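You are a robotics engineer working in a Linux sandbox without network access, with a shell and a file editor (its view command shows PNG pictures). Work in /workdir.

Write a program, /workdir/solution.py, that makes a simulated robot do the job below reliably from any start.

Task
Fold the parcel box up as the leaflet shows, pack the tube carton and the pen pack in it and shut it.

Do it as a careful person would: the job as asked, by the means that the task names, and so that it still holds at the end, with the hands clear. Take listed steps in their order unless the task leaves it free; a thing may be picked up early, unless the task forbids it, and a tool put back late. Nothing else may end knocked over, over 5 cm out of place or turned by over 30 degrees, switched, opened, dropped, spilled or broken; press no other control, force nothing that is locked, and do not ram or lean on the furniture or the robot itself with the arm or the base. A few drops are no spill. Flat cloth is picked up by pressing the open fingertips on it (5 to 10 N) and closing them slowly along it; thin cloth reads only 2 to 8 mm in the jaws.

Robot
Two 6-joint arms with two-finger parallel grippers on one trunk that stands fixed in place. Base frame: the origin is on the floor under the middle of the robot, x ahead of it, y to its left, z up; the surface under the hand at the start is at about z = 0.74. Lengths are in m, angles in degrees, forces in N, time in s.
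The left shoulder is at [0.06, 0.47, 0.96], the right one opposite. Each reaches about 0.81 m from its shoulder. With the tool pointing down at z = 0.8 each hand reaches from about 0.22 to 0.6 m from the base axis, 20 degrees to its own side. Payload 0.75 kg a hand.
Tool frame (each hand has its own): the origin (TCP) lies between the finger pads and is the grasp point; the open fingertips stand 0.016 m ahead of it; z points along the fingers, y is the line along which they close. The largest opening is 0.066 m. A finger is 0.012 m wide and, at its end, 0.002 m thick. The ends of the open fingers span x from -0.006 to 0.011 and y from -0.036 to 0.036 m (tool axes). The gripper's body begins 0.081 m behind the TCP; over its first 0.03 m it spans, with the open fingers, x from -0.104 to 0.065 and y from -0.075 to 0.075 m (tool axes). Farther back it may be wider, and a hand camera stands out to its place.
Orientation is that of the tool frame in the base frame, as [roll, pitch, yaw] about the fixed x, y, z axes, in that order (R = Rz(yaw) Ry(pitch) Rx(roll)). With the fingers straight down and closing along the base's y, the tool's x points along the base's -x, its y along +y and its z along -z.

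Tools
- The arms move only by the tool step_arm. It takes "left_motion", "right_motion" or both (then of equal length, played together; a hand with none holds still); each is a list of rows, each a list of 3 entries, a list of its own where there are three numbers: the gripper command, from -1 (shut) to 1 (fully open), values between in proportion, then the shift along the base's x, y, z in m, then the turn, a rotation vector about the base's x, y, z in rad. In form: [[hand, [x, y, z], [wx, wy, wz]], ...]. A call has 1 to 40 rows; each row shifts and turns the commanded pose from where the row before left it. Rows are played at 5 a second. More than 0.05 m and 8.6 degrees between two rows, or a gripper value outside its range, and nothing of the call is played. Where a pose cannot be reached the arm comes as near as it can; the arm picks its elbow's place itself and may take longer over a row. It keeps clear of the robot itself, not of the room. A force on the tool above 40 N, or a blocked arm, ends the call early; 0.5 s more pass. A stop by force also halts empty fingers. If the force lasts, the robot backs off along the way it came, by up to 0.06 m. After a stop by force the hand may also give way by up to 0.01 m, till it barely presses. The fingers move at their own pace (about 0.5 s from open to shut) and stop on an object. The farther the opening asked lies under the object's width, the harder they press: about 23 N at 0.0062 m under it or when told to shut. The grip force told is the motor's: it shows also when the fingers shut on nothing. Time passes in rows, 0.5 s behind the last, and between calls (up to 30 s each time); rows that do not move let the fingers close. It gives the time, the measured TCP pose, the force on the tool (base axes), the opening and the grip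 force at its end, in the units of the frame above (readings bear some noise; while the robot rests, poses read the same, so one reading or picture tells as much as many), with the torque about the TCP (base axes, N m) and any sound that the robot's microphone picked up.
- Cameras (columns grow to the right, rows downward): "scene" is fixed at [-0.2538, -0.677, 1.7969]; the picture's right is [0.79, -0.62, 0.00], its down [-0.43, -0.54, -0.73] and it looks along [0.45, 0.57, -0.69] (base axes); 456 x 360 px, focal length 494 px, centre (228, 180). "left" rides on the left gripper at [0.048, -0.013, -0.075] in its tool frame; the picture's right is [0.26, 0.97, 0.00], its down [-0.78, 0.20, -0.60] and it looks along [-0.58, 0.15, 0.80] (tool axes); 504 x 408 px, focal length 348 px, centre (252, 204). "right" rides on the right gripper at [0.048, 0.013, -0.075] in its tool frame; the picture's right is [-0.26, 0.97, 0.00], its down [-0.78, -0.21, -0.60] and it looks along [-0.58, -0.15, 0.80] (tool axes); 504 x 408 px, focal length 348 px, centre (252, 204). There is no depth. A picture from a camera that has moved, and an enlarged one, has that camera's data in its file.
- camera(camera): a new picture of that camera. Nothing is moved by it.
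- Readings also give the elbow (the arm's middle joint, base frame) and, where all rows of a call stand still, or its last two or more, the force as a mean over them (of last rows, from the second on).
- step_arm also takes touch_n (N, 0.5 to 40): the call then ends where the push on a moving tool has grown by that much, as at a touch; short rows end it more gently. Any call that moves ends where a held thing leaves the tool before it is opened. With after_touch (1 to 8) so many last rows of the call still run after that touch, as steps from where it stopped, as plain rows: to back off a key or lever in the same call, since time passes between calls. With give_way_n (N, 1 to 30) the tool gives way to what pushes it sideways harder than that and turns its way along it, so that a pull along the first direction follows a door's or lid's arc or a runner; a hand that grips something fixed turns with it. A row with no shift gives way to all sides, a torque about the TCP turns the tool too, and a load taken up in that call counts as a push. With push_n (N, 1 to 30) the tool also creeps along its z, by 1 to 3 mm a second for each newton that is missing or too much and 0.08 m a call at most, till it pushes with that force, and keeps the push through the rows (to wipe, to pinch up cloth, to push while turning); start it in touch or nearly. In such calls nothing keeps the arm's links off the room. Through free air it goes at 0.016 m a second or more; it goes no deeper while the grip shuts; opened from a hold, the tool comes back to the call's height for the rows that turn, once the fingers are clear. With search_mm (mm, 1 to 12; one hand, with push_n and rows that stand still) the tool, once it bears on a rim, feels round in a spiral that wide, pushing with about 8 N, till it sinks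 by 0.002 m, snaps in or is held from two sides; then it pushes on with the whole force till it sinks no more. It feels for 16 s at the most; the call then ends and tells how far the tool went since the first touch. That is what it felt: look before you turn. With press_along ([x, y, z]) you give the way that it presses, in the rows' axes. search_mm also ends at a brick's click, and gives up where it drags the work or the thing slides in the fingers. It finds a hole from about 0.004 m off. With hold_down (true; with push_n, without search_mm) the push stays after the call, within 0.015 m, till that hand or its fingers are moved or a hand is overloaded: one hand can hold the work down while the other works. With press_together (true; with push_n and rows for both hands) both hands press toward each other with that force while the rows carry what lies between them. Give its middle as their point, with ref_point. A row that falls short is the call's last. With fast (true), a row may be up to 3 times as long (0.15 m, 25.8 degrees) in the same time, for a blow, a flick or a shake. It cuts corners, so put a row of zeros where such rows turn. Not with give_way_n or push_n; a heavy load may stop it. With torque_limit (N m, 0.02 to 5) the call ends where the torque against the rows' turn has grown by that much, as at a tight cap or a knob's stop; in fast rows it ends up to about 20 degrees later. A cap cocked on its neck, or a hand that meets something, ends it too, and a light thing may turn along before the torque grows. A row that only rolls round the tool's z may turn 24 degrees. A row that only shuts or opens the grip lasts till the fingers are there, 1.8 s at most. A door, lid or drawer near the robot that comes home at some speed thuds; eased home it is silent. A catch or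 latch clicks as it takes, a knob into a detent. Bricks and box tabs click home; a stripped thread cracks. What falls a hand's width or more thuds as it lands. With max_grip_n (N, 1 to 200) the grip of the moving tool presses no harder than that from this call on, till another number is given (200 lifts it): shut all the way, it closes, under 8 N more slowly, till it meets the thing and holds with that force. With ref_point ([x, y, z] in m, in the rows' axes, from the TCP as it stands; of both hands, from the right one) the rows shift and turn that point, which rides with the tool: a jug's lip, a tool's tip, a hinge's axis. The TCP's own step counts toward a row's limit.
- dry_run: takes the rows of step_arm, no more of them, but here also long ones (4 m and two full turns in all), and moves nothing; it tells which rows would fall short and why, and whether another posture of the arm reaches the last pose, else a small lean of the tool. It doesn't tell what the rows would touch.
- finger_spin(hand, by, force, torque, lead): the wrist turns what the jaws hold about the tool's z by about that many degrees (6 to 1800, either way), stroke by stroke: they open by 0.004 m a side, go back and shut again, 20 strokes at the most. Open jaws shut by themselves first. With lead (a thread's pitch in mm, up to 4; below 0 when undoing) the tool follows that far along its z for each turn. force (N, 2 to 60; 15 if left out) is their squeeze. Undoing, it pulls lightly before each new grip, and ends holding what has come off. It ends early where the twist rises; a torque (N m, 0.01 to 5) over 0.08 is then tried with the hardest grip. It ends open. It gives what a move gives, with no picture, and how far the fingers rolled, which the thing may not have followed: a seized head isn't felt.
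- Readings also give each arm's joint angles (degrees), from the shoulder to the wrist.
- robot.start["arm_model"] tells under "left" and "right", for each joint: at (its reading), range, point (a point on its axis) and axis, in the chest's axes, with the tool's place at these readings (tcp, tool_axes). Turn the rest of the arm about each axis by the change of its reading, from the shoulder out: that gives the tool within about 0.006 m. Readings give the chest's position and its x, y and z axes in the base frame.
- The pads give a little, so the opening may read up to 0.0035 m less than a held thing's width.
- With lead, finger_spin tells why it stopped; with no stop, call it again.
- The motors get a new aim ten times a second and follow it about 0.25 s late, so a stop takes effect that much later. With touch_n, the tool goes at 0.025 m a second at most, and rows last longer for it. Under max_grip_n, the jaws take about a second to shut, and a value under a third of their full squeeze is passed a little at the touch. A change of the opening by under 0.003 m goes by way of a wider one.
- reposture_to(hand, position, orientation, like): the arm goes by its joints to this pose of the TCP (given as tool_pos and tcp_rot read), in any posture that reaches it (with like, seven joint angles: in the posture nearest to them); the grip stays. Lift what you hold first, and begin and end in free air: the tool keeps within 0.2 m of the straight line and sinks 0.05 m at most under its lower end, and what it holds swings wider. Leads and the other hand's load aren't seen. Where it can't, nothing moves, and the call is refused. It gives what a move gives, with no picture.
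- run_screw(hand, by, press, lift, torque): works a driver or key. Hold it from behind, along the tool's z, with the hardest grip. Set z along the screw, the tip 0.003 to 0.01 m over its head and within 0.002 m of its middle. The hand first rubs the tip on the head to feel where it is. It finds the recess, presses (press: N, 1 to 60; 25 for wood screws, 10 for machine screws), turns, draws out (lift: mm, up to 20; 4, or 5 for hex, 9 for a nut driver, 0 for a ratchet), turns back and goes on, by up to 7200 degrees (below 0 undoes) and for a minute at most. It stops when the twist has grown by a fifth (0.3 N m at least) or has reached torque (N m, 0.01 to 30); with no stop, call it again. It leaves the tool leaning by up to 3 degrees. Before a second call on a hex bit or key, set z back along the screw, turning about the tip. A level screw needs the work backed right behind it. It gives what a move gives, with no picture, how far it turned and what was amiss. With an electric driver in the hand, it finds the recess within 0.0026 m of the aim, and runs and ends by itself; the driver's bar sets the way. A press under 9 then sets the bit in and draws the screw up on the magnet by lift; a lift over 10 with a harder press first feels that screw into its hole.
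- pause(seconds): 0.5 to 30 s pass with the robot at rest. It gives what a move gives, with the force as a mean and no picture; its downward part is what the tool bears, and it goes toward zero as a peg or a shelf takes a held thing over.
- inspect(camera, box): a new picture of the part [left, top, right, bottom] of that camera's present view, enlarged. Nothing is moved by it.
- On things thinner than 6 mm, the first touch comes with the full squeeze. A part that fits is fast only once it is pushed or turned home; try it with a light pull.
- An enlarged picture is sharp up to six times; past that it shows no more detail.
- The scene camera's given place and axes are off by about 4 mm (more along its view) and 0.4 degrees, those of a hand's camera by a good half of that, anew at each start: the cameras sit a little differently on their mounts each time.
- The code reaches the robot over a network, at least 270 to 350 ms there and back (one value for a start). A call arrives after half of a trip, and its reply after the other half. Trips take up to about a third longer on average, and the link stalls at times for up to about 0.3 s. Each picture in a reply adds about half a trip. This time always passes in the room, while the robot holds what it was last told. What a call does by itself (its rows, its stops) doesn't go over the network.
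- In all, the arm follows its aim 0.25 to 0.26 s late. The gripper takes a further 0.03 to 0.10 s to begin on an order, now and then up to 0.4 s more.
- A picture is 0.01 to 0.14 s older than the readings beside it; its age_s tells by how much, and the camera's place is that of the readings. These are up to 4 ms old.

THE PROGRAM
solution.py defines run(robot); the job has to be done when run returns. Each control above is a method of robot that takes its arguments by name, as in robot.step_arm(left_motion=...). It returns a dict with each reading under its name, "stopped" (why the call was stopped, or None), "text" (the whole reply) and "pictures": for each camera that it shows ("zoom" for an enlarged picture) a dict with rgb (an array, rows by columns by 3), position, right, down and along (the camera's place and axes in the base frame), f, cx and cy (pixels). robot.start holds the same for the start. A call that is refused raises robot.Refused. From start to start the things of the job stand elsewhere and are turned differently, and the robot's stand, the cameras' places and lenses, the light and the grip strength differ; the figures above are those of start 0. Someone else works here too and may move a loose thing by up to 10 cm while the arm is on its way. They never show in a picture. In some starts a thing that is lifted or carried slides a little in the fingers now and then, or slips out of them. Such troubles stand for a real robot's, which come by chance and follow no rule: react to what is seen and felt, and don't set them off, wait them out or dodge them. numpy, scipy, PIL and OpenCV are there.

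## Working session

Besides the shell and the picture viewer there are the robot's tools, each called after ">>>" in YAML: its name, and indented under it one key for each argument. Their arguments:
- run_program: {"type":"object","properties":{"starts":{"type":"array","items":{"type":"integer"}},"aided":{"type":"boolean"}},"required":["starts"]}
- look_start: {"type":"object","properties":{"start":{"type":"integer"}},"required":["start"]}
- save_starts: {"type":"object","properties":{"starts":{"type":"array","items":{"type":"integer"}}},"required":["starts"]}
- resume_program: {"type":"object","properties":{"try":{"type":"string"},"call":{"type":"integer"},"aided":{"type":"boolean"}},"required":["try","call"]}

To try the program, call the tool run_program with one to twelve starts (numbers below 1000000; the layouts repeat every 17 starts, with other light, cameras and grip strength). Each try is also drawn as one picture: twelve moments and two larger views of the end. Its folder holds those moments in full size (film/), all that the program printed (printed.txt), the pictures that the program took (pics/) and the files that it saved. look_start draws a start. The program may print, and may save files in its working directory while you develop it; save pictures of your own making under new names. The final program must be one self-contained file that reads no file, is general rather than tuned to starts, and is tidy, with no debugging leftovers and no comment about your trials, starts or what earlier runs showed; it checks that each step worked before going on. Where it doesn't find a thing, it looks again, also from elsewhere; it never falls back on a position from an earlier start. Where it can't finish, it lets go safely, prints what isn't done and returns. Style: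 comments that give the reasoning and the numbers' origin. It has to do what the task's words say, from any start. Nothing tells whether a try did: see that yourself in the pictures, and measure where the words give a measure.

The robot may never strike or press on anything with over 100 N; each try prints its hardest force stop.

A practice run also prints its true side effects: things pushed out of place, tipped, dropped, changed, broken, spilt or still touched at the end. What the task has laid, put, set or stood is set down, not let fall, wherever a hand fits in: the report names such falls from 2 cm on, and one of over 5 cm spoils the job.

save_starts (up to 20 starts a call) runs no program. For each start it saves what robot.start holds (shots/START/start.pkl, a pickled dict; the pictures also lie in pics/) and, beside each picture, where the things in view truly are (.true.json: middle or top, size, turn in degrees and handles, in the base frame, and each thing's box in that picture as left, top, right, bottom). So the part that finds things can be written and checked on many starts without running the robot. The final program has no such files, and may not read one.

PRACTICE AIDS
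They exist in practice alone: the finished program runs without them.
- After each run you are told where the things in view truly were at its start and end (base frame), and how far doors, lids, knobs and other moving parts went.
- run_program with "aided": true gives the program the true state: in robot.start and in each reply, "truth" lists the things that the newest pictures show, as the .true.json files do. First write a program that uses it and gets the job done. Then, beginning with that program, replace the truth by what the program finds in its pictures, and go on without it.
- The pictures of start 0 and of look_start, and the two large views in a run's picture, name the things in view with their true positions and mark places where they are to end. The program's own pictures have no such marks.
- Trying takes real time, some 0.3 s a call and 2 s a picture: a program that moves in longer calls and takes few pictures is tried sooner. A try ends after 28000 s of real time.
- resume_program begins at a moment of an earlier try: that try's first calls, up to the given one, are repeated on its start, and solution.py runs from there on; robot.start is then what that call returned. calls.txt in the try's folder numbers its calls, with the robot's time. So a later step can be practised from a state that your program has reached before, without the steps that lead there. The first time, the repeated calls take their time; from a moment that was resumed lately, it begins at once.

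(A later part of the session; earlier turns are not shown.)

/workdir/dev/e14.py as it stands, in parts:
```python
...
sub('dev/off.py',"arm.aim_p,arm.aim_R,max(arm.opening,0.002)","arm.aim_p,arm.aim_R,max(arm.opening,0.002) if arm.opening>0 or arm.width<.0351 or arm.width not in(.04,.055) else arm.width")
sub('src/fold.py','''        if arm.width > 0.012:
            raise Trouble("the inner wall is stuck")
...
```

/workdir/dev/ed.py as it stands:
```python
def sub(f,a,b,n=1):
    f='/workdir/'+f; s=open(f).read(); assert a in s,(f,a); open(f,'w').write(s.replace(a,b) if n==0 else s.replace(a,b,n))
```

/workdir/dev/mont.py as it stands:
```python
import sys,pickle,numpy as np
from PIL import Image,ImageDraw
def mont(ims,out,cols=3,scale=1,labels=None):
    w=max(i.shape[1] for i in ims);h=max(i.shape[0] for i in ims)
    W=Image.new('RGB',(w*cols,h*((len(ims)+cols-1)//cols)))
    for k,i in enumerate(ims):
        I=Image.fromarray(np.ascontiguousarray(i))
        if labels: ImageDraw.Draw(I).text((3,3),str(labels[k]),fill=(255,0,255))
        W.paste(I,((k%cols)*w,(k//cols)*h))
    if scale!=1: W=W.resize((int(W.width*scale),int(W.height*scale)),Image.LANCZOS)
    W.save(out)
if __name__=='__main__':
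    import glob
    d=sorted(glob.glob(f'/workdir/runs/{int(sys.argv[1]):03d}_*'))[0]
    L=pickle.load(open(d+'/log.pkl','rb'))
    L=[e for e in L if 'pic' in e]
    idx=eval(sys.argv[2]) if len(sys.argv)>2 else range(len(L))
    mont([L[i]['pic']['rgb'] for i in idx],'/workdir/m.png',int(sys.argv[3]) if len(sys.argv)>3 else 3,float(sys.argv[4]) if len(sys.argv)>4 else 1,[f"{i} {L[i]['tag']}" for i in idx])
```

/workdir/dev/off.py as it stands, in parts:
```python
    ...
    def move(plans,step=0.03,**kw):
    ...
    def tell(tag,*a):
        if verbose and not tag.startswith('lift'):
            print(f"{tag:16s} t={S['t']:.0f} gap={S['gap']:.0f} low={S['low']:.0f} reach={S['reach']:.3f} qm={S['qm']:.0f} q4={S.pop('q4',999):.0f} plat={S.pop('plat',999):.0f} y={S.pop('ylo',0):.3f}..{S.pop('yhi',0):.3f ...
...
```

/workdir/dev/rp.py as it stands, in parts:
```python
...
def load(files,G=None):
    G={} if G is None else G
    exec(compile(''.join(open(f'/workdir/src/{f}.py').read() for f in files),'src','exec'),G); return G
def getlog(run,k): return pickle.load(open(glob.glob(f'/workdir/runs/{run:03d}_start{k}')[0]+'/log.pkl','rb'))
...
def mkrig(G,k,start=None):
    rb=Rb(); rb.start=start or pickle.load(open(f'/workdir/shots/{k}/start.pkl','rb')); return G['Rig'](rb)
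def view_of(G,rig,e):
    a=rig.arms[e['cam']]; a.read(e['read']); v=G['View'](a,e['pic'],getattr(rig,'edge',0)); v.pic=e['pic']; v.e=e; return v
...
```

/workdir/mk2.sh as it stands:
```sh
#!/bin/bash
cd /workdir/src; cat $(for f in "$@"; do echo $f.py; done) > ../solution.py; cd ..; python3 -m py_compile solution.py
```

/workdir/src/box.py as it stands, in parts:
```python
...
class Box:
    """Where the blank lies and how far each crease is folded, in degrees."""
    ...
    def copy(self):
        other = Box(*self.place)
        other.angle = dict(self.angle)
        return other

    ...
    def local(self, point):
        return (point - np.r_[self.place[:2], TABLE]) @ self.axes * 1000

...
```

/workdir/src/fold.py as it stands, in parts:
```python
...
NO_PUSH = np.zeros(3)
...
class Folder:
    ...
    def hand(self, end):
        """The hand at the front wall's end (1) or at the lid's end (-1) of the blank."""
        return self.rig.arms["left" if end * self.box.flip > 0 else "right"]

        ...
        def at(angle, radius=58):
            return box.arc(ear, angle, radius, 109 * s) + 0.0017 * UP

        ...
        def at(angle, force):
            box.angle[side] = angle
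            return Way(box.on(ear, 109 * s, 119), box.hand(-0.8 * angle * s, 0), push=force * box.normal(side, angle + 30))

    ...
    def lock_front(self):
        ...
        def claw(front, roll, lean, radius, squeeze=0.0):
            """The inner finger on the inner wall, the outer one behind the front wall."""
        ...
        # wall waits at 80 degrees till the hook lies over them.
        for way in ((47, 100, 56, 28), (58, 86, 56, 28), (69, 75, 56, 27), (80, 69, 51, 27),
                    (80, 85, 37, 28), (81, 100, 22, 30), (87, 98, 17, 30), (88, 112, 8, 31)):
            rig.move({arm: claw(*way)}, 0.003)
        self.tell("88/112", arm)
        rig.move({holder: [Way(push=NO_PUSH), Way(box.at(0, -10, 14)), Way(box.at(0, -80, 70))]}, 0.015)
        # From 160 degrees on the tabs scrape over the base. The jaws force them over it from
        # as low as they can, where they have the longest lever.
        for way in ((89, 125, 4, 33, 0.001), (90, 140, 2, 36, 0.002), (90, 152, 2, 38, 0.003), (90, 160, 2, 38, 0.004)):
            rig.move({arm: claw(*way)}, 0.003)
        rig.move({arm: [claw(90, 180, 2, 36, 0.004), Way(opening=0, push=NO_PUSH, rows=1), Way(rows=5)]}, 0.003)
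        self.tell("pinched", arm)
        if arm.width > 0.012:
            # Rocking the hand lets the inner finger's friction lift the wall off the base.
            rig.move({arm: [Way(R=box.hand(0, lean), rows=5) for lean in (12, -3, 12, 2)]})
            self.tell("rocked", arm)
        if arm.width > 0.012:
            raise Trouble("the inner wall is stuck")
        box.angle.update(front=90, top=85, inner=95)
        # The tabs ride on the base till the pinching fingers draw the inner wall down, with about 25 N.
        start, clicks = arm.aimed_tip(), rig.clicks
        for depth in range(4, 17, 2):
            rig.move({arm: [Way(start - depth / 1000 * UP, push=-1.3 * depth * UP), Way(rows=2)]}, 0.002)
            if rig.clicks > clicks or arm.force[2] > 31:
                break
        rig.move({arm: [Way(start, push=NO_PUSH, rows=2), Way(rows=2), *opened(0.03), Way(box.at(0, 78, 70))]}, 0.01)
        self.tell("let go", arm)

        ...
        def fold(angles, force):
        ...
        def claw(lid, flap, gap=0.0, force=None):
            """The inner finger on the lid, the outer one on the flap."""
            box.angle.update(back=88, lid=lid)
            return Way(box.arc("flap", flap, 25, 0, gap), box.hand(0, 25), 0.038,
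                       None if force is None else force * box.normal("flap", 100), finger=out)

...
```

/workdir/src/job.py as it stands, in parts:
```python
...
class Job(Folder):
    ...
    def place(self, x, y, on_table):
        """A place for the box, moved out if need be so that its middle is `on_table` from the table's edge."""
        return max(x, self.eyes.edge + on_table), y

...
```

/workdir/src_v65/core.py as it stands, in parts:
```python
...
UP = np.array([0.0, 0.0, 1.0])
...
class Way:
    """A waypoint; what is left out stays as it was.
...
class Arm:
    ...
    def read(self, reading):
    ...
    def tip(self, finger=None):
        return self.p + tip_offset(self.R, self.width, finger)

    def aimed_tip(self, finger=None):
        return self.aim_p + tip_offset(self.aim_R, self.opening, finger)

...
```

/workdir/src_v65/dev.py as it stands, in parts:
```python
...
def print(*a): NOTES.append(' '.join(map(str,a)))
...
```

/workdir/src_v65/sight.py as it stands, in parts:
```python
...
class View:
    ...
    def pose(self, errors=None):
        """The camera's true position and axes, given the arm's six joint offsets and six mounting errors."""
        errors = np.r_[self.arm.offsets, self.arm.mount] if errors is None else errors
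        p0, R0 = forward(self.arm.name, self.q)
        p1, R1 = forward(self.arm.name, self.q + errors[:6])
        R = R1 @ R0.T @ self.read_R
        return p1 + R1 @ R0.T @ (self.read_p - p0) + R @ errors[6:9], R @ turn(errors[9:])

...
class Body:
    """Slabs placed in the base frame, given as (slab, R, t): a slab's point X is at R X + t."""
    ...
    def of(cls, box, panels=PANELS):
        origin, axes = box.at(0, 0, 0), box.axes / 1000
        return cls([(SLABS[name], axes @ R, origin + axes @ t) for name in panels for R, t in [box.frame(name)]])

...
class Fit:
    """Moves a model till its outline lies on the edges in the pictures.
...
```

>>> resume_program:
  try: "065_start0"
  call: 251
  aided: true

```text
start 0: the program ran to its end; ended at 826 s after 59 calls; force stops 0; side effects: none; picture: runs/066_start0/film.png
truly, at the start (base frame, m): parcel box middle [0.346, 0.224, 0.741], turned -174.0 degrees; tube carton middle [0.379, 0.504, 0.749], turned 63.0 degrees; parcel box inside top [0.347, 0.222, 0.743], turned -174.0 degrees; pen pack middle [0.402, -0.307, 0.749], turned -64.0 degrees; parcel box inner wall middle [0.33, 0.379, 0.741], turned to 0.0 degrees (shut 90.0, open 0.0); parcel box wall top middle [0.333, 0.354, 0.741], turned to -0.0 degrees (shut 90.0, open 0.0); parcel box front wall middle [0.336, 0.328, 0.741], turned to -0.0 degrees (shut 90.0, open 0.0); parcel box right lid wing middle [0.264, 0.008, 0.741], turned to 0.0 degrees (shut 90.0, open 0.0); parcel box left front ear middle [0.449, 0.342, 0.741], turned to -0.0 degrees (shut 90.0, open 0.0); parcel box right front ear middle [0.222, 0.318, 0.741], turned to -0.0 degrees (shut 90.0, open 0.0); parcel box lid middle [0.367, 0.022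, 0.741], turned to 0.0 degrees (shut 90.0, open 0.0); parcel box lid flap middle [0.377, -0.072, 0.741], turned to 0.0 degrees (shut 90.0, open 0.0); parcel box right back ear middle [0.244, 0.109, 0.741], turned to 0.0 degrees (shut 90.0, open 0.0); parcel box back wall middle [0.357, 0.12, 0.741], turned to -0.0 degrees (shut 90.0, open 0.0); parcel box left side middle [0.46, 0.236, 0.741], turned to 0.0 degrees (shut 90.0, open 0.0); parcel box right side middle [0.233, 0.212, 0.741], turned to 0.0 degrees (shut 90.0, open 0.0)
truly, at the end (base frame, m): parcel box middle [0.368, 0.039, 0.742], turned -178.0 degrees; tube carton middle [0.379, 0.504, 0.749], turned 63.0 degrees; parcel box inside top [0.368, 0.037, 0.743], turned -178.0 degrees; pen pack middle [0.398, -0.412, 0.749], turned 180.0 degrees; parcel box wall top middle [0.365, 0.117, 0.787], turned to 90.5 degrees (shut 90.0, open 0.0); parcel box inner wall middle [0.366, 0.113, 0.764], turned to 88.6 degrees (shut 90.0, open 0.0); parcel box front wall middle [0.365, 0.121, 0.764], turned to 89.3 degrees (shut 90.0, open 0.0); parcel box left side middle [0.46, 0.042, 0.764], turned to 89.4 degrees (shut 90.0, open 0.0); parcel box left back ear middle [0.438, -0.041, 0.764], turned to 81.7 degrees (shut 90.0, open 0.0); parcel box right side middle [0.277, 0.036, 0.764], turned to 89.8 degrees (shut 90.0, open 0.0); parcel box back wall middle [0.372, -0.065, 0.742], turned to -0.0 degrees (shut 90.0, open 0.0); parcel box right back ear middle [0.305, -0.045, 0.764], turned to 82.1 degrees (shut 90.0, open 0.0); parcel box leaflet middle [0.67, 0.172, 0.873], turned -89.0 degrees; parcel box lid middle [0.375, -0.164, 0.741], turned to 0.0 degrees (shut 90.0, open 0.0); parcel box left lid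 wing middle [0.48, -0.164, 0.742], turned to 0.4 degrees (shut 90.0, open 0.0); parcel box right lid wing middle [0.271, -0.171, 0.742], turned to 0.3 degrees (shut 90.0, open 0.0)
truly, parts that move: parcel box inner wall turns from 90 (shut) to 0 (open) degrees: 0 at the start, -2.2 to 108.6 on the way, 88.6 at the end; parcel box wall top turns from 90 (shut) to 0 (open) degrees: -0 at the start, -0 to 113.7 on the way, 90.5 at the end; parcel box front wall turns from 90 (shut) to 0 (open) degrees: -0 at the start, -0.1 to 90.5 on the way, 89.3 at the end; parcel box right lid wing turns from 90 (shut) to 0 (open) degrees: 0 at the start, 0 to 0.4 on the way, 0.3 at the end; parcel box left front ear turns from 90 (shut) to 0 (open) degrees: -0 at the start, -56 to 143.4 on the way, 89.6 at the end; parcel box right front ear turns from 90 (shut) to 0 (open) degrees: -0 at the start, -37.9 to 144.1 on the way, 89.6 at the end; parcel box lid turns from 90 (shut) to 0 (open) degrees: 0 at the start, -0.4 to 1.5 on the way, 0 at the end; parcel box lid flap turns from 90 (shut) to 0 (open) degrees: 0 at the start, 0 to 0.4 on the way, 0.3 at the end
ALL DONE | 58 seated FW=89 WT=90 IW=89 FS=89 FFE=90 FBE=82 NS=90 NFE=90 NBE=82 @0.368,0.039,-268 l [39.5 80.  47.9] F[-0.7  2.1 20.7] w0.1
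```

>>> resume_program:
  try: "065_start11"
  call: 238
  aided: true

```text
start 11: the program ran to its end; ended at 761 s after 56 calls; force stops 1, the hardest at 40 N; side effects: none; picture: runs/067_start11/film.png
truly, at the start (base frame, m): parcel box middle [0.365, 0.142, 0.741], turned 148.0 degrees; tube carton middle [0.389, 0.402, 0.749], turned -131.0 degrees; parcel box inside top [0.364, 0.141, 0.743], turned 148.0 degrees; pen pack middle [0.394, -0.266, 0.749], turned -24.0 degrees; parcel box lid middle [0.258, -0.031, 0.741], turned to -0.0 degrees (shut 90.0, open 0.0); parcel box left lid wing middle [0.345, -0.088, 0.741], turned to 0.0 degrees (shut 90.0, open 0.0); parcel box back wall middle [0.31, 0.053, 0.741], turned to -0.0 degrees (shut 90.0, open 0.0); parcel box lid flap middle [0.208, -0.111, 0.741], turned to 0.0 degrees (shut 90.0, open 0.0); parcel box left back ear middle [0.407, -0.006, 0.741], turned to 0.0 degrees (shut 90.0, open 0.0); parcel box right lid wing middle [0.168, 0.022, 0.741], turned to 0.0 degrees (shut 90.0, open 0.0); parcel box right back ear middle [0.214, 0.114, 0.741], turned to 0.0 degrees (shut 90.0, open 0.0); parcel box left side middle [0.462, 0.082, 0.741], turned to 0.0 degrees (shut 90.0, open 0.0); parcel box inner wall middle [0.447, 0.274, 0.741], turned to 0.0 degrees (shut 90.0, open 0.0); parcel box right front ear middle [0.325, 0.293, 0.741], turned to -0.0 degrees (shut 90.0, open 0.0); parcel box wall top middle [0.434, 0.253, 0.741], turned to -0.0 degrees (shut 90.0, open 0.0); parcel box front wall middle [0.42, 0.231, 0.741], turned to -0.0 degrees (shut 90.0, open 0.0)
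truly, at the end (base frame, m): parcel box middle [0.35, 0.038, 0.742], turned -180.0 degrees; tube carton middle [0.386, 0.419, 0.749], turned -179.0 degrees; parcel box inside top [0.35, 0.036, 0.743], turned -180.0 degrees; pen pack middle [0.392, -0.406, 0.749], turned 1.0 degrees; parcel box left front ear middle [0.413, 0.117, 0.764], turned to 89.6 degrees (shut 90.0, open 0.0); parcel box wall top middle [0.35, 0.116, 0.787], turned to 87.9 degrees (shut 90.0, open 0.0); parcel box inner wall middle [0.35, 0.112, 0.765], turned to 91.2 degrees (shut 90.0, open 0.0); parcel box front wall middle [0.35, 0.12, 0.764], turned to 89.3 degrees (shut 90.0, open 0.0); parcel box left side middle [0.442, 0.038, 0.764], turned to 89.1 degrees (shut 90.0, open 0.0); parcel box right front ear middle [0.287, 0.116, 0.764], turned to 89.6 degrees (shut 90.0, open 0.0); parcel box left back ear middle [0.418, -0.043, 0.764], turned to 82.8 degrees (shut 90.0, open 0.0); parcel box right side middle [0.259, 0.037, 0.764], turned to 89.3 degrees (shut 90.0, open 0.0); parcel box back wall middle [0.351, -0.067, 0.742], turned to -0.1 degrees (shut 90.0, open 0.0); parcel box right back ear middle [0.284, -0.045, 0.764], turned to 81.6 degrees (shut 90.0, open 0.0); parcel box lid flap middle [0.352, -0.26, 0.742], turned to 0.2 degrees (shut 90.0, open 0.0); parcel box lid middle [0.352, -0.166, 0.741], turned to 0.0 degrees (shut 90.0, open 0.0)
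truly, parts that move: parcel box lid turns from 90 (shut) to 0 (open) degrees: -0 at the start, -0.4 to 1.1 on the way, 0 at the end; parcel box left lid wing turns from 90 (shut) to 0 (open) degrees: 0 at the start, 0 to 0.5 on the way, 0.4 at the end; parcel box back wall turns from 90 (shut) to 0 (open) degrees: -0 at the start, -1.3 to 1.3 on the way, -0.1 at the end; parcel box lid flap turns from 90 (shut) to 0 (open) degrees: 0 at the start, 0 to 0.3 on the way, 0.2 at the end; parcel box left back ear turns from 90 (shut) to 0 (open) degrees: 0 at the start, -10.8 to 145 on the way, 82.8 at the end; parcel box right lid wing turns from 90 (shut) to 0 (open) degrees: 0 at the start, 0 to 0.3 on the way, 0.3 at the end; parcel box right back ear turns from 90 (shut) to 0 (open) degrees: 0 at the start, -23.7 to 143.1 on the way, 81.6 at the end; parcel box left side turns from 90 (shut) to 0 (open) degrees: 0 at the start, 0 to 138 on the way, 89.1 at the end
ALL DONE | 55 seated FW=89 WT=88 IW=91 FS=89 FFE=90 FBE=83 NS=89 NFE=90 NBE=82 @0.351,0.038,-270 l [50.8 75.1 47.9] F[-0.9 -0.1 20.7] w0.0
```

```bash
cd /workdir; ls -t runs | head -3; for d in $(ls -t runs | head -2); do cat runs/$d/notes.txt | cut -c1-220; done
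```

```text
067_start11
066_start0
065_start5
resume (65, 11, 238) 647.4 647.4
12 hook up FW=43 WT=49 FS=82 FFE=82 FBE=83 NS=86 NFE=82 NBE=82 @0.355,0.030,-268 l [  4.1 110.7  55.9] F[-3.4  6.8 -1.6] w1.9
17 hooked FW=39 WT=102 IW=7 FS=82 FFE=82 FBE=83 NS=86 NFE=82 NBE=82 @0.355,0.030,-268 l [  6.4 101.9  28.8] F[0.2 5.6 3.5] w47.7 r [  1.2 -17.4   3.4] F[-1.  -2.3 16.1] w0.0
25 88/112 FW=85 WT=93 IW=16 FS=92 FFE=99 FBE=83 NS=90 NFE=92 NBE=82 @0.355,0.030,-268 l [ 6.8 66.3 37.2] F[-5.2  8.9 20.4] w39.2
31 pinched FW=90 WT=73 IW=107 FS=89 FFE=90 FBE=83 NS=89 NFE=90 NBE=82 @0.352,0.035,-270 l [ 5.2 76.   5.9] F[ 2.3 -1.5 -0.7] w8.4
SOUND 36  1.0, 0.0], [-0.0001, 0.0, 1.0]] heard: click, click stops so far: 1, the hardes
STOPPED 36 stopped in row 4 (left hand): the force on the tool passed its limit at 40 N (the readings
36 TROUBLE stopped in row 4 (left hand): the force on the tool passed its limit at 40 N (the readings are from after the stop); the commanded pose is now the measured one FW=90 WT=80 IW=100 FS=89 FFE=90 FBE=83 NS=89 NFE=
== 44 t=736 resumed: FW=89 WT=80 IW=99 FS=89 FFE=90 FBE=83 NS=89 NFE=90 NBE=82 @0.351,0.037,90 moved [-4.4  5.3 -0.9] err [ 2.  -3.2  0. ] sh 0.99 {'FW': 91}
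49 seated FW=90 WT=87 IW=92 FS=89 FFE=90 FBE=83 NS=89 NFE=90 NBE=82 @0.351,0.037,-270 l [-48.2  74.5  48. ] F[-1.  -0.1 22.9] w0.0
55 seated FW=89 WT=88 IW=91 FS=89 FFE=90 FBE=83 NS=89 NFE=90 NBE=82 @0.351,0.038,-270 l [50.8 75.1 47.9] F[-0.9 -0.1 20.7] w0.0
resume (65, 0, 251) 698.1 698.1
10 hook up FW=46 WT=47 FS=83 FFE=83 FBE=82 NS=86 NFE=83 NBE=83 @0.371,0.036,-267 l [ -7.9 115.   55.4] F[-2.5  4.7 -3.4] w2.4
17 hooked FW=45 WT=104 IW=6 FS=84 FFE=90 FBE=82 NS=86 NFE=84 NBE=83 @0.371,0.036,-267 l [ -6.2 101.2  31.1] F[-1.2  4.6  5. ] w47.1 r [ -8.6 -13.3   3.6] F[-2.8 -3.1 18.7] w0.0
25 88/112 FW=90 WT=95 IW=16 FS=92 FFE=97 FBE=82 NS=90 NFE=90 NBE=83 @0.371,0.036,-267 l [-6.3 68.6 33.6] F[-2.   4.2 11. ] w39.9
31 pinched FW=89 WT=75 IW=95 FS=90 FFE=90 FBE=82 NS=90 NFE=90 NBE=82 @0.366,0.043,-269 l [-8.4 76.9  6.1] F[ 2.4 -3.  -2.4] w15.9
32 rocked FW=90 WT=72 IW=109 FS=89 FFE=90 FBE=82 NS=90 NFE=90 NBE=82 @0.369,0.038,-268 l [-8.  81.4  7.6] F[-2.3  2.   1.3] w8.4
SOUND 35  1.0, 0.0], [-0.0003, 0.0, 1.0]] heard: click, click
36 let go FW=89 WT=80 IW=99 FS=89 FFE=90 FBE=82 NS=90 NFE=90 NBE=82 @0.368,0.039,-268 l [-7.2 78.  65.2] F[ 0.4 -0.5 -2. ] w29.5
== 40 t=785 resumed: FW=89 WT=80 IW=99 FS=89 FFE=90 FBE=82 NS=90 NFE=90 NBE=82 @0.368,0.039,92 moved [-4.1  3.5 -0.7] err [-9.7  1.1 -0. ] sh 0.76 {'FW': 89, 'FFE': 82, 'NFE': 80}
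== 44 t=794 resumed: FW=89 WT=80 IW=99 FS=89 FFE=90 FBE=82 NS=90 NFE=90 NBE=82 @0.368,0.039,92 moved [-3.   3.6 -0.4] err [-8.7  1.3  0.2] sh 0.81 {'FW': 90, 'NFE': 80}
== 47 t=802 resumed: FW=89 WT=80 IW=99 FS=89 FFE=90 FBE=82 NS=90 NFE=90 NBE=82 @0.368,0.039,92 moved [-3.8  3.4 -0.2] err [-9.5  1.   0.4] sh 0.89 {'FW': 90, 'NFE': 81}
52 seated FW=89 WT=84 IW=95 FS=89 FFE=90 FBE=82 NS=90 NFE=90 NBE=82 @0.368,0.039,-268 l [-62.6  80.4  48.9] F[ 0.6 -3.4 16. ] w0.1
58 seated FW=89 WT=90 IW=89 FS=89 FFE=90 FBE=82 NS=90 NFE=90 NBE=82 @0.368,0.039,-268 l [39.5 80.  47.9] F[-0.7  2.1 20.7] w0.1
```

```bash
cd /workdir/dev; cat > k5.py <<'E'
import sys,re
from rp import *
G=load(['core','box','sight','calib','fold','job','dev']); Box=G['Box']
np.set_printoptions(precision=1,suppress=True,linewidth=220)
run,k,n0,n1=map(int,sys.argv[1:5]); keys=sys.argv[5].split(',')
L=getlog(run,k); rig=mkrig(G,k%17); box=None; lk=next(e for e in L if e['call']=='look')
for n,c in lk['cal'].items(): rig.arms[n].offsets,rig.arms[n].mount=c[:2]
S={v:k_ for k_,v in G['SH_'].items()}
for e in L:
    if e['call']=='look': continue
    if e['truth'] and any(t['name']=='parcel box' for t in e['truth']) or box: box=G['truth_box'](e,box)
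    if n0<=e['n']<=n1 and e['call']=='step_arm':
        arm=rig.arms['left' if box.flip>0 else 'right']; arm.read(e['read']); z=-arm.R[:,2]@box.axes
        print(e['n'],' '.join(f"{s}{box.angle[S[s]]:.0f}" for s in keys),f"@{box.place[0]*1e3:.0f},{box.place[1]*1e3:.0f}",f"{box.local(arm.tip())} L{np.degrees(np.arctan2(z[1],z[2])):.0f} F{arm.force@box.axes} w{arm.width*1e3:.1f} g{e['read'][arm.name+'_gripper_force']:.0f}",'CLICK' if 'click' in e['text'] else '')
E
python3 k5.py 67 11 17 38 FW,WT,IW,FFE,NFE; python3 k5.py 66 0 17 37 FW,WT,IW,FFE,NFE
```

```text
17 FW39 WT102 IW7 FFE82 NFE82 @355,30 [  6.4 101.9  28.8] L55 F[0.2 5.6 3.5] w47.7 g0 
18 FW41 WT100 IW7 FFE83 NFE82 @355,30 [ 4.3 92.4 36.8] L56 F[ 0.4  3.8 -1.9] w39.9 g1 
19 FW48 WT93 IW7 FFE83 NFE83 @355,30 [ 4.4 89.4 40.1] L55 F[ 0.6  3.9 -3.1] w40.9 g3 
20 FW62 WT80 IW5 FFE84 NFE85 @355,30 [ 4.6 82.9 44.5] L55 F[-1.8  5.4 -0.4] w40.4 g2 
21 FW75 WT74 IW4 FFE88 NFE87 @355,30 [ 4.7 74.9 45.5] L51 F[-0.1  3.7 -0.6] w40.3 g2 
22 FW82 WT77 IW5 FFE98 NFE93 @355,30 [ 4.7 69.6 44.2] L37 F[0.1 0.8 0.2] w39.7 g1 
23 FW83 WT95 IW8 FFE98 NFE92 @355,30 [ 5.2 69.6 36.3] L22 F[-1.1  2.2  7.6] w40.0 g1 
24 FW85 WT94 IW13 FFE99 NFE93 @355,30 [ 5.7 68.2 35.8] L16 F[-3.5  6.2 11. ] w39.6 g0 
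25 FW85 WT93 IW16 FFE99 NFE92 @355,30 [ 6.8 66.3 37.2] L8 F[-5.2  8.9 20.4] w39.2 g0 
26 FW86 WT89 IW26 FFE97 NFE89 @355,30 [ 6.8 66.6 35. ] L8 F[-2.9  5.8 16.8] w39.2 g0 
27 FW88 WT97 IW36 FFE90 NFE90 @354,30 [ 7.3 65.8 24. ] L3 F[2.  0.2 4.9] w36.8 g0 
28 FW88 WT97 IW50 FFE90 NFE90 @353,35 [ 6.6 64.8 13.7] L1 F[-2.1  3.2  4.8] w30.8 g3 
29 FW88 WT88 IW74 FFE90 NFE90 @350,35 [ 6.2 69.6  4.9] L1 F[-0.5  0.7  2.9] w21.8 g24 
30 FW88 WT86 IW77 FFE90 NFE90 @350,35 [ 6.2 69.5  3.5] L1 F[ 2.4 -2.2  1.7] w21.0 g18 
31 FW90 WT73 IW107 FFE90 NFE90 @352,35 [ 5.2 76.   5.9] L2 F[ 2.3 -1.5 -0.7] w8.4 g29 
32 FW90 WT74 IW106 FFE90 NFE90 @351,37 [ 5.7 75.6  3.4] L2 F[-0.9  1.3 17.2] w8.4 g28 
33 FW90 WT75 IW106 FFE90 NFE90 @351,37 [ 5.8 75.6  3.4] L2 F[-1.5  1.7 20.9] w8.4 g29 
34 FW90 WT76 IW105 FFE90 NFE90 @351,37 [ 5.9 75.5  3.2] L2 F[-4.1  4.2 26.2] w8.4 g29 
35 FW90 WT78 IW103 FFE90 NFE90 @351,36 [ 6.1 76.3  3. ] L2 F[-5.4  6.8 30.7] w8.4 g29 
36 FW90 WT80 IW100 FFE90 NFE90 @351,36 [ 6.1 75.7  2.5] L2 F[-1.4  0.8  3.9] w8.4 g29 
37 FW89 WT80 IW99 FFE90 NFE90 @351,36 [ 6.4 75.8  2.2] L2 F[0.4 0.2 5.4] w20.0 g0 
38 FW89 WT80 IW99 FFE90 NFE90 @351,37 [ 5.9 77.8 58.7] L1 F[-0.5 -0.2 -1.9] w20.3 g0 
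17 FW45 WT104 IW6 FFE90 NFE84 @371,36 [ -6.2 101.2  31.1] L54 F[-1.2  4.6  5. ] w47.1 g0 
18 FW44 WT104 IW6 FFE88 NFE84 @371,36 [-7.2 93.9 37.2] L55 F[ 0.7  2.7 -2.2] w40.3 g1 
19 FW49 WT100 IW6 FFE87 NFE84 @371,36 [-7.3 91.4 38.7] L55 F[-0.   4.9 -2.5] w41.2 g3 
20 FW69 WT82 IW4 FFE86 NFE87 @371,36 [-6.8 83.2 43.3] L55 F[-1.2  5.1 -2.4] w41.0 g2 
21 FW83 WT73 IW3 FFE96 NFE89 @371,36 [-7.  75.9 44.1] L50 F[-1.2  5.5 -2. ] w41.1 g2 
22 FW90 WT76 IW4 FFE104 NFE97 @371,36 [-7.  71.  43.2] L37 F[2.  1.7 1. ] w40.5 g0 
23 FW90 WT96 IW6 FFE99 NFE93 @371,36 [-7.1 72.8 35.2] L22 F[0.4 1.5 3.7] w40.6 g0 
24 FW90 WT96 IW9 FFE98 NFE90 @371,36 [-7.1 70.6 34.6] L16 F[-1.9  3.1  6.2] w39.9 g0 
25 FW90 WT95 IW16 FFE97 NFE90 @371,36 [-6.3 68.6 33.6] L8 F[-2.   4.2 11. ] w39.9 g0 
26 FW90 WT97 IW20 FFE95 NFE90 @371,36 [-6.4 69.1 30.3] L7 F[-0.7  2.3  7. ] w40.0 g0 
27 FW90 WT99 IW30 FFE93 NFE90 @371,38 [-7.2 67.6 24.7] L4 F[-0.3  2.   5.8] w36.3 g0 
28 FW90 WT99 IW45 FFE92 NFE90 @371,39 [-7.5 70.  14.7] L1 F[-1.2  2.2  5.6] w32.4 g2 
29 FW89 WT96 IW62 FFE90 NFE90 @367,40 [-7.9 73.6  5.1] L1 F[-0.2  0.3  0.9] w25.2 g5 
30 FW89 WT93 IW66 FFE90 NFE90 @367,40 [-7.8 73.8  4.3] L1 F[ 1.5 -1.3  8.2] w23.7 g20 
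31 FW89 WT75 IW95 FFE90 NFE90 @366,43 [-8.4 76.9  6.1] L2 F[ 2.4 -3.  -2.4] w15.9 g15 
32 FW90 WT72 IW109 FFE90 NFE90 @369,38 [-8.  81.4  7.6] L1 F[-2.3  2.   1.3] w8.4 g17 
33 FW90 WT73 IW108 FFE90 NFE90 @370,37 [-7.9 80.9  4.3] L1 F[-1.6  2.6 10.7] w8.4 g17 
34 FW90 WT80 IW100 FFE90 NFE90 @370,37 [-8.  80.7  3.4] L1 F[-2.5  3.4 17.8] w8.4 g17 
35 FW90 WT80 IW100 FFE90 NFE90 @370,37 [-7.8 80.4  3. ] L2 F[-3.6  5.2 23.6] w8.4 g17 
36 FW89 WT80 IW99 FFE90 NFE90 @368,39 [-7.2 78.  65.2] L1 F[ 0.4 -0.5 -2. ] w29.5 g0 
37 FW89 WT80 IW99 FFE90 NFE90 @368,39 [-16.4 195.2 236.3] L16 F[ 2.3 -1.5  0.4] w65.3 g0 
```

```bash
cd /workdir; grep -E "^==|calibration" runs/065_start0/notes.txt | sed -E 's/ t=[0-9]+ [a-z ,]+:.*@/ @/' | cut -c1-200; for k in 2 4 5 7 8 9 10 11 12 15; do echo $k $(grep -oE "sh [0-9.]+" runs/065_start$k/notes.txt | cut -c4- | tr '\n' ' '); done
```

```text
calibration 16 [0.9 0.9 0.7 0.9 0.8 1.3 1.2 1.2 1.2 1.7 1.1 1.4 1.  1.6 1.2 1.5] [array([-1.6, -0.1,  0.3,  4.5,  2.2, -0.1]), array([ 0.4, -0. , -0.2,  0.3,  1.7,  1.3])]
== 56 @0.346,0.224,96 moved [-0.6 -0.2 -0. ] err [-9.2  2.5 -0.2] sh 1.00 {}
== 64 @0.416,0.071,90 moved [ 3.4 12.9  0.1] err [-7.6  1.9  0.1] sh 0.87 {}
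== 72 @0.413,0.061,90 moved [-0.9  2.4 -0.5] err [-8.9  1.4 -0.5] sh 0.85 {}
== 76 @0.413,0.061,90 moved [-1.   2.8 -0. ] err [-9.   1.8 -0. ] sh 0.92 {}
== 106 @0.414,0.062,90 moved [ 1.1  0.5 -0.6] err [-8.9  1.4 -0.6] sh 0.81 {'NS': 84}
== 110 @0.414,0.062,90 moved [ 1.3  0.8 -0.2] err [-8.7  1.7 -0.2] sh 0.83 {'NS': 87}
== 113 @0.414,0.062,90 moved [ 1.2  0.7 -0.1] err [-8.8  1.5 -0.1] sh 0.95 {'NS': 84}
== 121 @0.374,0.060,90 moved [ 5.6  1.7 -0.3] err [-8.4  1.7 -0.3] sh 0.87 {}
== 158 @0.372,0.065,92 moved [-2.4  4.9  2. ] err [-8.9  1.6 -0.3] sh 0.86 {'FS': 82}
== 166 @0.372,0.031,90 moved [3.5 5.  0. ] err [-8.5  2.   0. ] sh 0.77 {}
== 170 @0.372,0.031,90 moved [3.6 5.1 0.4] err [-8.4  2.1  0.4] sh 0.84 {}
== 173 @0.372,0.031,90 moved [2.9 5.  0.7] err [-9.1  2.   0.7] sh 0.95 {}
== 195 @0.371,0.032,91 moved [-1.8  0.4  0.3] err [-9.9  1.4 -0.1] sh 0.79 {'FFE': 82, 'NFE': 83}
== 199 @0.371,0.032,91 moved [-1.4  0.7  0.7] err [-9.6  1.7  0.4] sh 0.84 {'FFE': 84, 'NFE': 80}
== 202 @0.371,0.032,91 moved [-1.3  0.8  0.7] err [-9.4  1.8  0.4] sh 0.94 {'FFE': 81, 'NFE': 80}
== 224 @0.370,0.031,92 moved [-1.2 -1.2  0.1] err [-9.6  1.6 -0.5] sh 0.80 {'FBE': 83, 'NBE': 83}
== 228 @0.370,0.031,92 moved [-0.6 -0.9  0.4] err [-9.   1.9 -0.2] sh 0.86 {'FBE': 83, 'NBE': 83}
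== 249 @0.371,0.035,93 moved [0.7 3.3 0.6] err [-9.3  1.2 -0.6] sh 0.79 {'WT': 57}
== 253 @0.371,0.035,93 moved [1.3 3.7 0.8] err [-8.7  1.6 -0.4] sh 0.89 {'WT': 58}
== 294 @0.369,0.039,92 moved [-1.8  3.4 -0.7] err [-8.5  1.  -0.1] sh 0.84 {'FW': 39}
== 298 @0.369,0.039,92 moved [-1.4  3.5 -0.9] err [-8.1  1.1 -0.3] sh 0.86 {'FW': 49}
== 306 @0.368,0.027,90 moved [0.7 2.2 0.3] err [-7.3  3.2  0.3] sh 0.74 {}
== 310 @0.368,0.027,90 moved [0.6 1.  0.3] err [-7.4  2.   0.3] sh 0.79 {}
== 313 @0.368,0.027,90 moved [0.4 0.8 0.3] err [-7.6  1.8  0.3] sh 0.93 {}
== 331 @0.373,0.018,89 moved [  4.7 -10.6  -1.7] err [-7.9  0.2 -0.3] sh 0.71 {'FW': 43}
== 335 @0.373,0.018,89 moved [ 5.1 -9.2 -1.3] err [-7.5  1.6  0.1] sh 0.81 {'FW': 45}
== 338 @0.373,0.018,89 moved [ 5.1 -9.3 -1.2] err [-7.5  1.5  0.1] sh 0.91 {'FW': 44}
== 346 @0.368,0.026,90 moved [ 0.3 -1.2 -0.8] err [-7.7  0.8 -0.8] sh 0.62 {}
== 349 @0.368,0.026,90 moved [ 0.3 -0.7 -0.4] err [-7.7  1.3 -0.4] sh 0.70 {}
== 352 @0.368,0.026,90 moved [ 0.1 -0.9 -0.3] err [-7.9  1.1 -0.3] sh 0.89 {}
== 376 @0.359,0.006,88 moved [-11.4 -19.6  -2.2] err [-10.3   1.5  -0.6] sh 0.63 {'FW': 6, 'FS': 84, 'NFE': 80}
== 380 @0.359,0.006,88 moved [ -8.7 -19.8  -2.2] err [-7.6  1.3 -0.5] sh 0.82 {'FW': 5, 'NFE': 80}
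== 383 @0.359,0.006,88 moved [ -8.5 -19.9  -2.2] err [-7.4  1.3 -0.5] sh 0.92 {'FW': 4, 'NFE': 80}
2 1.00 1.00 0.99 1.00 0.99 1.00 1.00 1.00 0.99 0.99 0.99 0.99 0.99 1.00 0.99 0.98 0.99 0.98 0.98 0.99 0.99 0.95 0.96 0.96 0.96 0.99 1.00 0.98 0.99 0.98 0.98 0.99 0.99 0.99 0.99 0.99 0.99
4 0.98 0.99 0.99 1.00 1.00 0.99 0.99 0.99 1.00 1.00 1.00 0.99 0.99 0.97 0.99 0.99 1.00 0.99 0.99 0.98 1.00 0.94 0.95 0.95 0.94 0.93
5 0.96 1.00 1.00 0.99 0.97 0.98 0.96 0.98 0.97 0.99 0.98 0.91 0.93 0.95 0.99 0.99 0.97 0.98 1.00 0.98 0.97 0.97 0.97 0.98 0.98 0.99 0.94 0.96 0.96 0.95 0.97 0.96 1.00
7 1.00 1.00 0.99 1.00 0.99 0.99 1.00 1.00 1.00 0.99 1.00 1.00 0.87 0.88 0.87 0.87 0.91 0.91 0.93 0.99 0.93 0.89 0.90 0.93 0.92
8 0.99 0.98 0.96 0.94 0.93 0.92 0.93 0.96 0.91 0.92 0.89 0.88 1.00 0.99 1.00 0.99 0.98 0.98 0.97 0.94 0.91 0.89 0.89 0.93 0.98 0.96
9 0.97 1.00 1.00 0.98 0.95 0.92 0.92 0.89 0.85 0.88 0.86 0.88 0.90 0.92 0.90 0.87 0.82 0.85 0.88 0.88 0.87
10 0.90 0.99 1.00 1.00 1.00 1.00 0.99 0.99 0.99 1.00 1.00 0.98 0.99 0.99 0.99 0.99 0.99 0.99 0.96 0.95 0.94 0.96 1.00
11 0.98 1.00 1.00 1.00 1.00 1.00 0.97 0.98 0.92 0.93 0.93 0.97 0.97 0.97 0.80 0.84 0.87 0.70 0.87 0.83 0.88
12 0.99 1.00 0.99 1.00 0.99 1.00 1.00 0.99 0.98 0.98 0.97 0.97 0.94 0.97 0.88 0.67 0.35
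15 1.00 1.00 1.00 1.00 1.00 1.00 1.00 0.99 1.00 1.00 0.99 1.00 0.97 1.00 0.97 0.97 0.98 0.96 0.99 0.99 0.98 0.98 0.96 0.91 0.89 0.93 0.91 0.91
```

```bash
cd /workdir/dev; cat > c7.py <<'E'
# per-camera box displacement (x,y,z,heading) against truth at each look
from rp import *
G=load(['core','box','sight','calib','fold','job','dev']); Box,Fit,Body=G['Box'],G['Fit'],G['Body']
np.set_printoptions(precision=1,suppress=True,linewidth=220)
run=int(sys.argv[1])
for k in map(int,sys.argv[2].split(',')):
    L=getlog(run,k); rig=mkrig(G,k%17); print('##',k)
    cnt=0
    for i,e in enumerate(L):
        if e['call']!='look': continue
        cnt+=1
        if cnt>int(sys.argv[3]): break
        for n,c in e['cal'].items(): rig.arms[n].offsets,rig.arms[n].mount,rig.arms[n].grey=c
        rig.edge=e['edge']; t=Box(*e['true'][0]); t.angle={a:(0 if np.isnan(b) else b) for a,b in e['true'][1].items()}; t.place=e['fit'][0].copy()
        out=[]
        for x in L[i-2:i]:
            if 'pic' not in x: continue
            v=view_of(G,rig,x); p,R=v.pose(); body=Body.of(t); c=t.at(0,0,0)
            def model(y):
                T=G['rot_z'](-y[3]); return body,[(c+T@(p-c-y[:3]),T@R)]
            f=Fit([v],[v.tint],model,np.array([.008,.008,.008,.04]))
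            out.append(f"{x['cam'][0]} {(f.x[:3]+np.r_[t.place[:2]-e['true'][0][:2],0])*1e3} {np.degrees(f.x[3]+t.place[2]-e['true'][0][2]):.1f} sh{f.share:.2f}")
        print(L[i-1]['n'],*out)
E
python3 c7.py 65 0 14; python3 c7.py 65 9,8,7 16
```

```text
## 0
56 l [-9.1  3.3  0.2] -0.1 sh1.00 r [-9.5  2.   0.2] -0.1 sh0.99
64 l [-9.6  2.9  1. ] -0.0 sh1.00 r [-7.2  1.7  0.5] 0.0 sh1.00
72 l [-10.2   2.7   1.2] -0.2 sh1.00 r [-7.6  1.8  0.7] -0.1 sh1.00
76 l [-11.3   1.8   0.8] -0.1 sh0.99 r [-8.3  1.8 -0.5] -0.0 sh0.99
106 l [-10.4   3.3   2. ] -0.3 sh1.00 r [-8.   0.1  2.1] -0.2 sh0.99
110 l [-11.    1.8   1.3] -0.4 sh0.97 r [-7.8  1.5 -0.5] -0.2 sh0.98
113 l [-11.3   1.    3.9] -0.6 sh0.99 r [-8.1  1.1  1.9] -0.2 sh1.00
121 l [-10.1   3.6   1.7] -0.1 sh1.00 r [-8.1  0.1  1.8] -0.0 sh0.98
158 l [-9.8  3.2  1.5] -0.2 sh0.99 r [-7.8 -0.1  2.1] -0.2 sh0.98
166 l [-10.2   6.1   2.8] 0.3 sh0.97 r [-7.1  0.1  1.9] 0.2 sh0.98
170 l [-11.    2.8   1.5] 0.2 sh0.94 r [-7.5  1.9 -0.3] 0.3 sh0.98
173 l [-10.3   2.2   2.8] 0.2 sh1.00 r [-7.8  2.1  1.9] 0.3 sh1.00
195 l [-10.2   2.5   1.3] -0.1 sh0.98 r [-7.6 -0.1  2.2] -0.0 sh0.98
199 l [-11.2   2.5   1.4] -0.1 sh0.99 r [-8.   1.6 -0.1] 0.1 sh0.98
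## 9
73 l [-3.8  2.   0.4] 0.5 sh1.00 r [-3.9  2.8 -1. ] 0.5 sh0.98
82 l [-3.5  2.7 -0.2] -0.2 sh1.00 r [-4.3  3.3  0.1] -0.2 sh0.99
90 l [-3.4  2.7 -0.4] 0.5 sh1.00 r [-3.9  3.4  0.5] 0.5 sh0.99
128 l [-3.   3.  -0.6] 0.2 sh0.93 r [-4.5  1.9  1.6] 0.3 sh1.00
135 l [-3.6  5.2  0.8] 0.3 sh0.97 r [-4.4  0.1  1.5] 0.3 sh0.87
143 l [-4.   4.1  0.5] 0.3 sh0.95 r [-5.4  0.6  1.6] 0.4 sh0.86
177 l [-2.1  2.9 -0.3] -0.1 sh0.90 r [-4.  -1.   1.5] 0.1 sh0.82
185 l [-2.8  6.7  1. ] 0.2 sh0.93 r [-4.5 -1.5  2.7] 0.1 sh0.84
205 l [-2.7  2.3 -1.2] 0.2 sh0.90 r [-5.2  0.2  2.1] 0.4 sh0.86
209 l [-3.7  2.2  0.1] 0.2 sh0.86 r [-2.8  2.6 -0. ] 0.3 sh0.88
230 l [-3.   1.6 -0.7] 0.2 sh0.89 r [-5.1  1.2  1.7] 0.4 sh0.87
251 l [-3.1  2.9 -0.8] 0.5 sh0.89 r [-5.   2.   1.5] 0.7 sh0.87
288 l [-3.   1.5 -0.8] 0.6 sh0.69 r [-4.   1.4  0.4] 0.8 sh0.60
292 l [ 3.   1.1 -2.4] 0.4 sh0.78 r [-1.9  2.  -0.6] 0.6 sh0.86
301 l [-3.1  1.9 -1.2] 0.1 sh0.92 r [-4.7  2.8 -0.2] 0.5 sh0.91
323 l [-2.6  1.1 -0.9] -0.2 sh0.91 r [-4.3  2.6  1.2] -0.0 sh0.83
## 8
70 l [ 5.2  0.1 -0.2] -0.5 sh1.00 r [ 4.6 -0.5  0.4] -0.5 sh0.99
78 l [4.  0.7 0.7] 0.2 sh1.00 r [ 5.5 -0.   0.6] 0.3 sh0.99
86 l [3.5 0.8 0.8] 0.1 sh1.00 r [ 5.1 -0.4  0.6] 0.2 sh1.00
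124 l [3.8 0.6 0.9] -0.3 sh1.00 r [ 5.3 -1.6  1.5] -0.3 sh0.99
132 l [3.6 1.5 1.4] -0.0 sh1.00 r [ 4.9 -1.8  1.9] -0.1 sh0.94
140 l [2.8 2.2 1. ] -0.0 sh1.00 r [ 3.9 -1.9  2.3] 0.0 sh0.93
174 l [4.2 1.3 0.7] -0.5 sh0.91 r [ 4.4 -2.6  2.8] -0.4 sh0.90
182 l [3.1 4.5 2.4] -0.2 sh0.96 r [ 4.3 -3.5  3.3] -0.3 sh0.94
202 l [3.7 0.3 0.8] -0.5 sh0.99 r [ 4.7 -3.4  3.4] -0.4 sh0.94
223 l [4.  0.2 1.1] -0.4 sh1.00 r [ 5.3 -1.5  2. ] -0.4 sh0.97
244 l [3.4 0.8 0.9] 0.0 sh0.98 r [ 4.9 -1.1  2.1] 0.0 sh0.97
283 l [3.8 0.5 0.9] -0.1 sh0.97 r [ 5.6 -1.8  1.4] 0.0 sh0.94
304 l [4.5 0.  0.6] -0.3 sh0.99 r [ 4.6 -0.5  0.8] -0.1 sh0.97
324 l [4.8 0.4 0.5] -0.3 sh0.99 r [ 4.6 -0.6  1.4] -0.2 sh0.99
351 l [4.7 0.9 1.9] -0.0 sh0.98 r [ 5.  -1.   1.1] 0.2 sh1.00
360 l [4.6 1.  1.7] 0.1 sh0.96 r [ 5.2 -1.3  1.6] 0.3 sh0.99
## 7
105 l [ 7.4 -2.2 -0.2] -1.0 sh1.00 r [ 7.2 -2.1 -0.9] -0.9 sh0.99
114 l [ 7.3 -1.9 -0.7] -0.9 sh1.00 r [ 7.7 -2.5 -1. ] -0.9 sh0.99
122 l [ 7.7 -2.9 -0.5] -0.6 sh1.00 r [ 7.7 -3.4 -1. ] -0.6 sh0.99
130 l [ 7.4 -2.4 -0.4] -0.4 sh1.00 r [ 8.  -3.4 -1.1] -0.4 sh1.00
164 l [ 6.6 -0.7  1.1] -0.6 sh0.97 r [ 7.8 -3.6 -0.1] -0.6 sh0.99
173 l [ 6.2 -0.1  0.8] -0.1 sh0.97 r [ 7.3 -3.3 -0.5] -0.2 sh0.98
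209 l [7.2 1.2 2. ] -1.0 sh0.96 r [ 8.3 -3.3  0.1] -1.1 sh0.96
218 l [6.1 1.8 2. ] -0.6 sh0.96 r [ 6.9 -4.5  0.2] -0.8 sh0.94
240 l [ 7.4 -2.7 -0.6] -0.2 sh0.90 r [ 7.  -4.6  0.4] -0.3 sh0.95
262 l [ 7.3 -2.4 -0.3] -0.6 sh0.94 r [ 6.9 -2.7  0.1] -0.7 sh1.00
282 l [ 7.9 -2.1 -0.2] -1.2 sh0.93 r [ 7.9 -2.8  0. ] -1.2 sh0.96
323 l [ 7.3 -3.7 -0.5] -0.6 sh0.93 r [ 6.9 -3.3  0.1] -0.7 sh0.99
345 l [ 7.9 -2.5  0.8] -0.4 sh0.97 r [10.1 -3.4 -0.6] -0.5 sh0.99
364 l [ 8.1 -2.4  0.1] -0.5 sh0.92 r [ 9.7 -4.  -0.9] -0.4 sh0.99
389 l [ 7.2 -2.8  1.8] -1.1 sh0.98 r [ 9.6 -4.3  0.2] -1.1 sh1.00
398 l [ 7.  -2.   0.6] -0.8 sh0.97 r [ 8.9 -3.7 -0.6] -0.7 sh0.99
```

```bash
cd /workdir/dev; cat > e15.py <<'E'
from ed import sub
f='src/fold.py'
sub(f,'(90, 152, 2, 38, 0.003), (90, 160, 2, 38, 0.004)','(90, 152, 2, 37, 0.003), (90, 160, 2, 37, 0.004)')
sub(f,'claw(90, 180, 2, 36, 0.004)','claw(90, 180, 2, 34, 0.004)')
sub(f,'''        # The tabs ride on the base till the pinching fingers draw the inner wall down, with about 25 N.
        start, clicks = arm.aimed_tip(), rig.clicks
        for depth in range(4, 17, 2):
            rig.move({arm: [Way(start - depth / 1000 * UP, push=-1.3 * depth * UP), Way(rows=2)]}, 0.002)
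            if rig.clicks > clicks or arm.force[2] > 31:
                break
        rig.move({arm: [Way(start, push=NO_PUSH, rows=2), Way(rows=2)''','''        # The tabs stay above their slots till the pinching fingers draw the inner wall down, with
        # about 25 N. A slight lean toward that wall puts more of the force on it.
        start, clicks, force = arm.aimed_tip(), rig.clicks, 4
        while rig.clicks == clicks and np.linalg.norm(arm.force) < 31 and force < 24:
            force += 3 if arm.force[2] < 24 else 1.2
            rig.move({arm: [Way(start - 0.0007 * force * UP, box.hand(0, max(4 - force / 2, -3)), push=-force * UP), Way(rows=2)]}, 0.002)
            self.tell("drawn", arm)
        rig.move({arm: [Way(start, box.hand(0, 0), push=NO_PUSH, rows=2), Way(rows=2)''')
E
python3 e15.py; python3 t.py "[(.42,.05,85,.17,0,0,0),(.42,-.08,-95,.30,.008,.01,.08),(.42,.08,95,.30,.008,-.01,-.08)]" q | cut -c1-260; cd ..; ./mk2.sh core box sight calib fold job dev x1
```

```text
0.42 0.05 85 0.17 0 0 0
0.42 -0.08 -95 0.3 0.008 0.01 0.08
TROUBLE packing the tube carton does not lie in the box
0.42 0.08 95 0.3 0.008 -0.01 -0.08
raising the near side TROUBLE the left hand cannot reach [0.391 0.134 0.788]
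raising the far side TROUBLE the left hand cannot reach [0.499 0.1   0.768]
```

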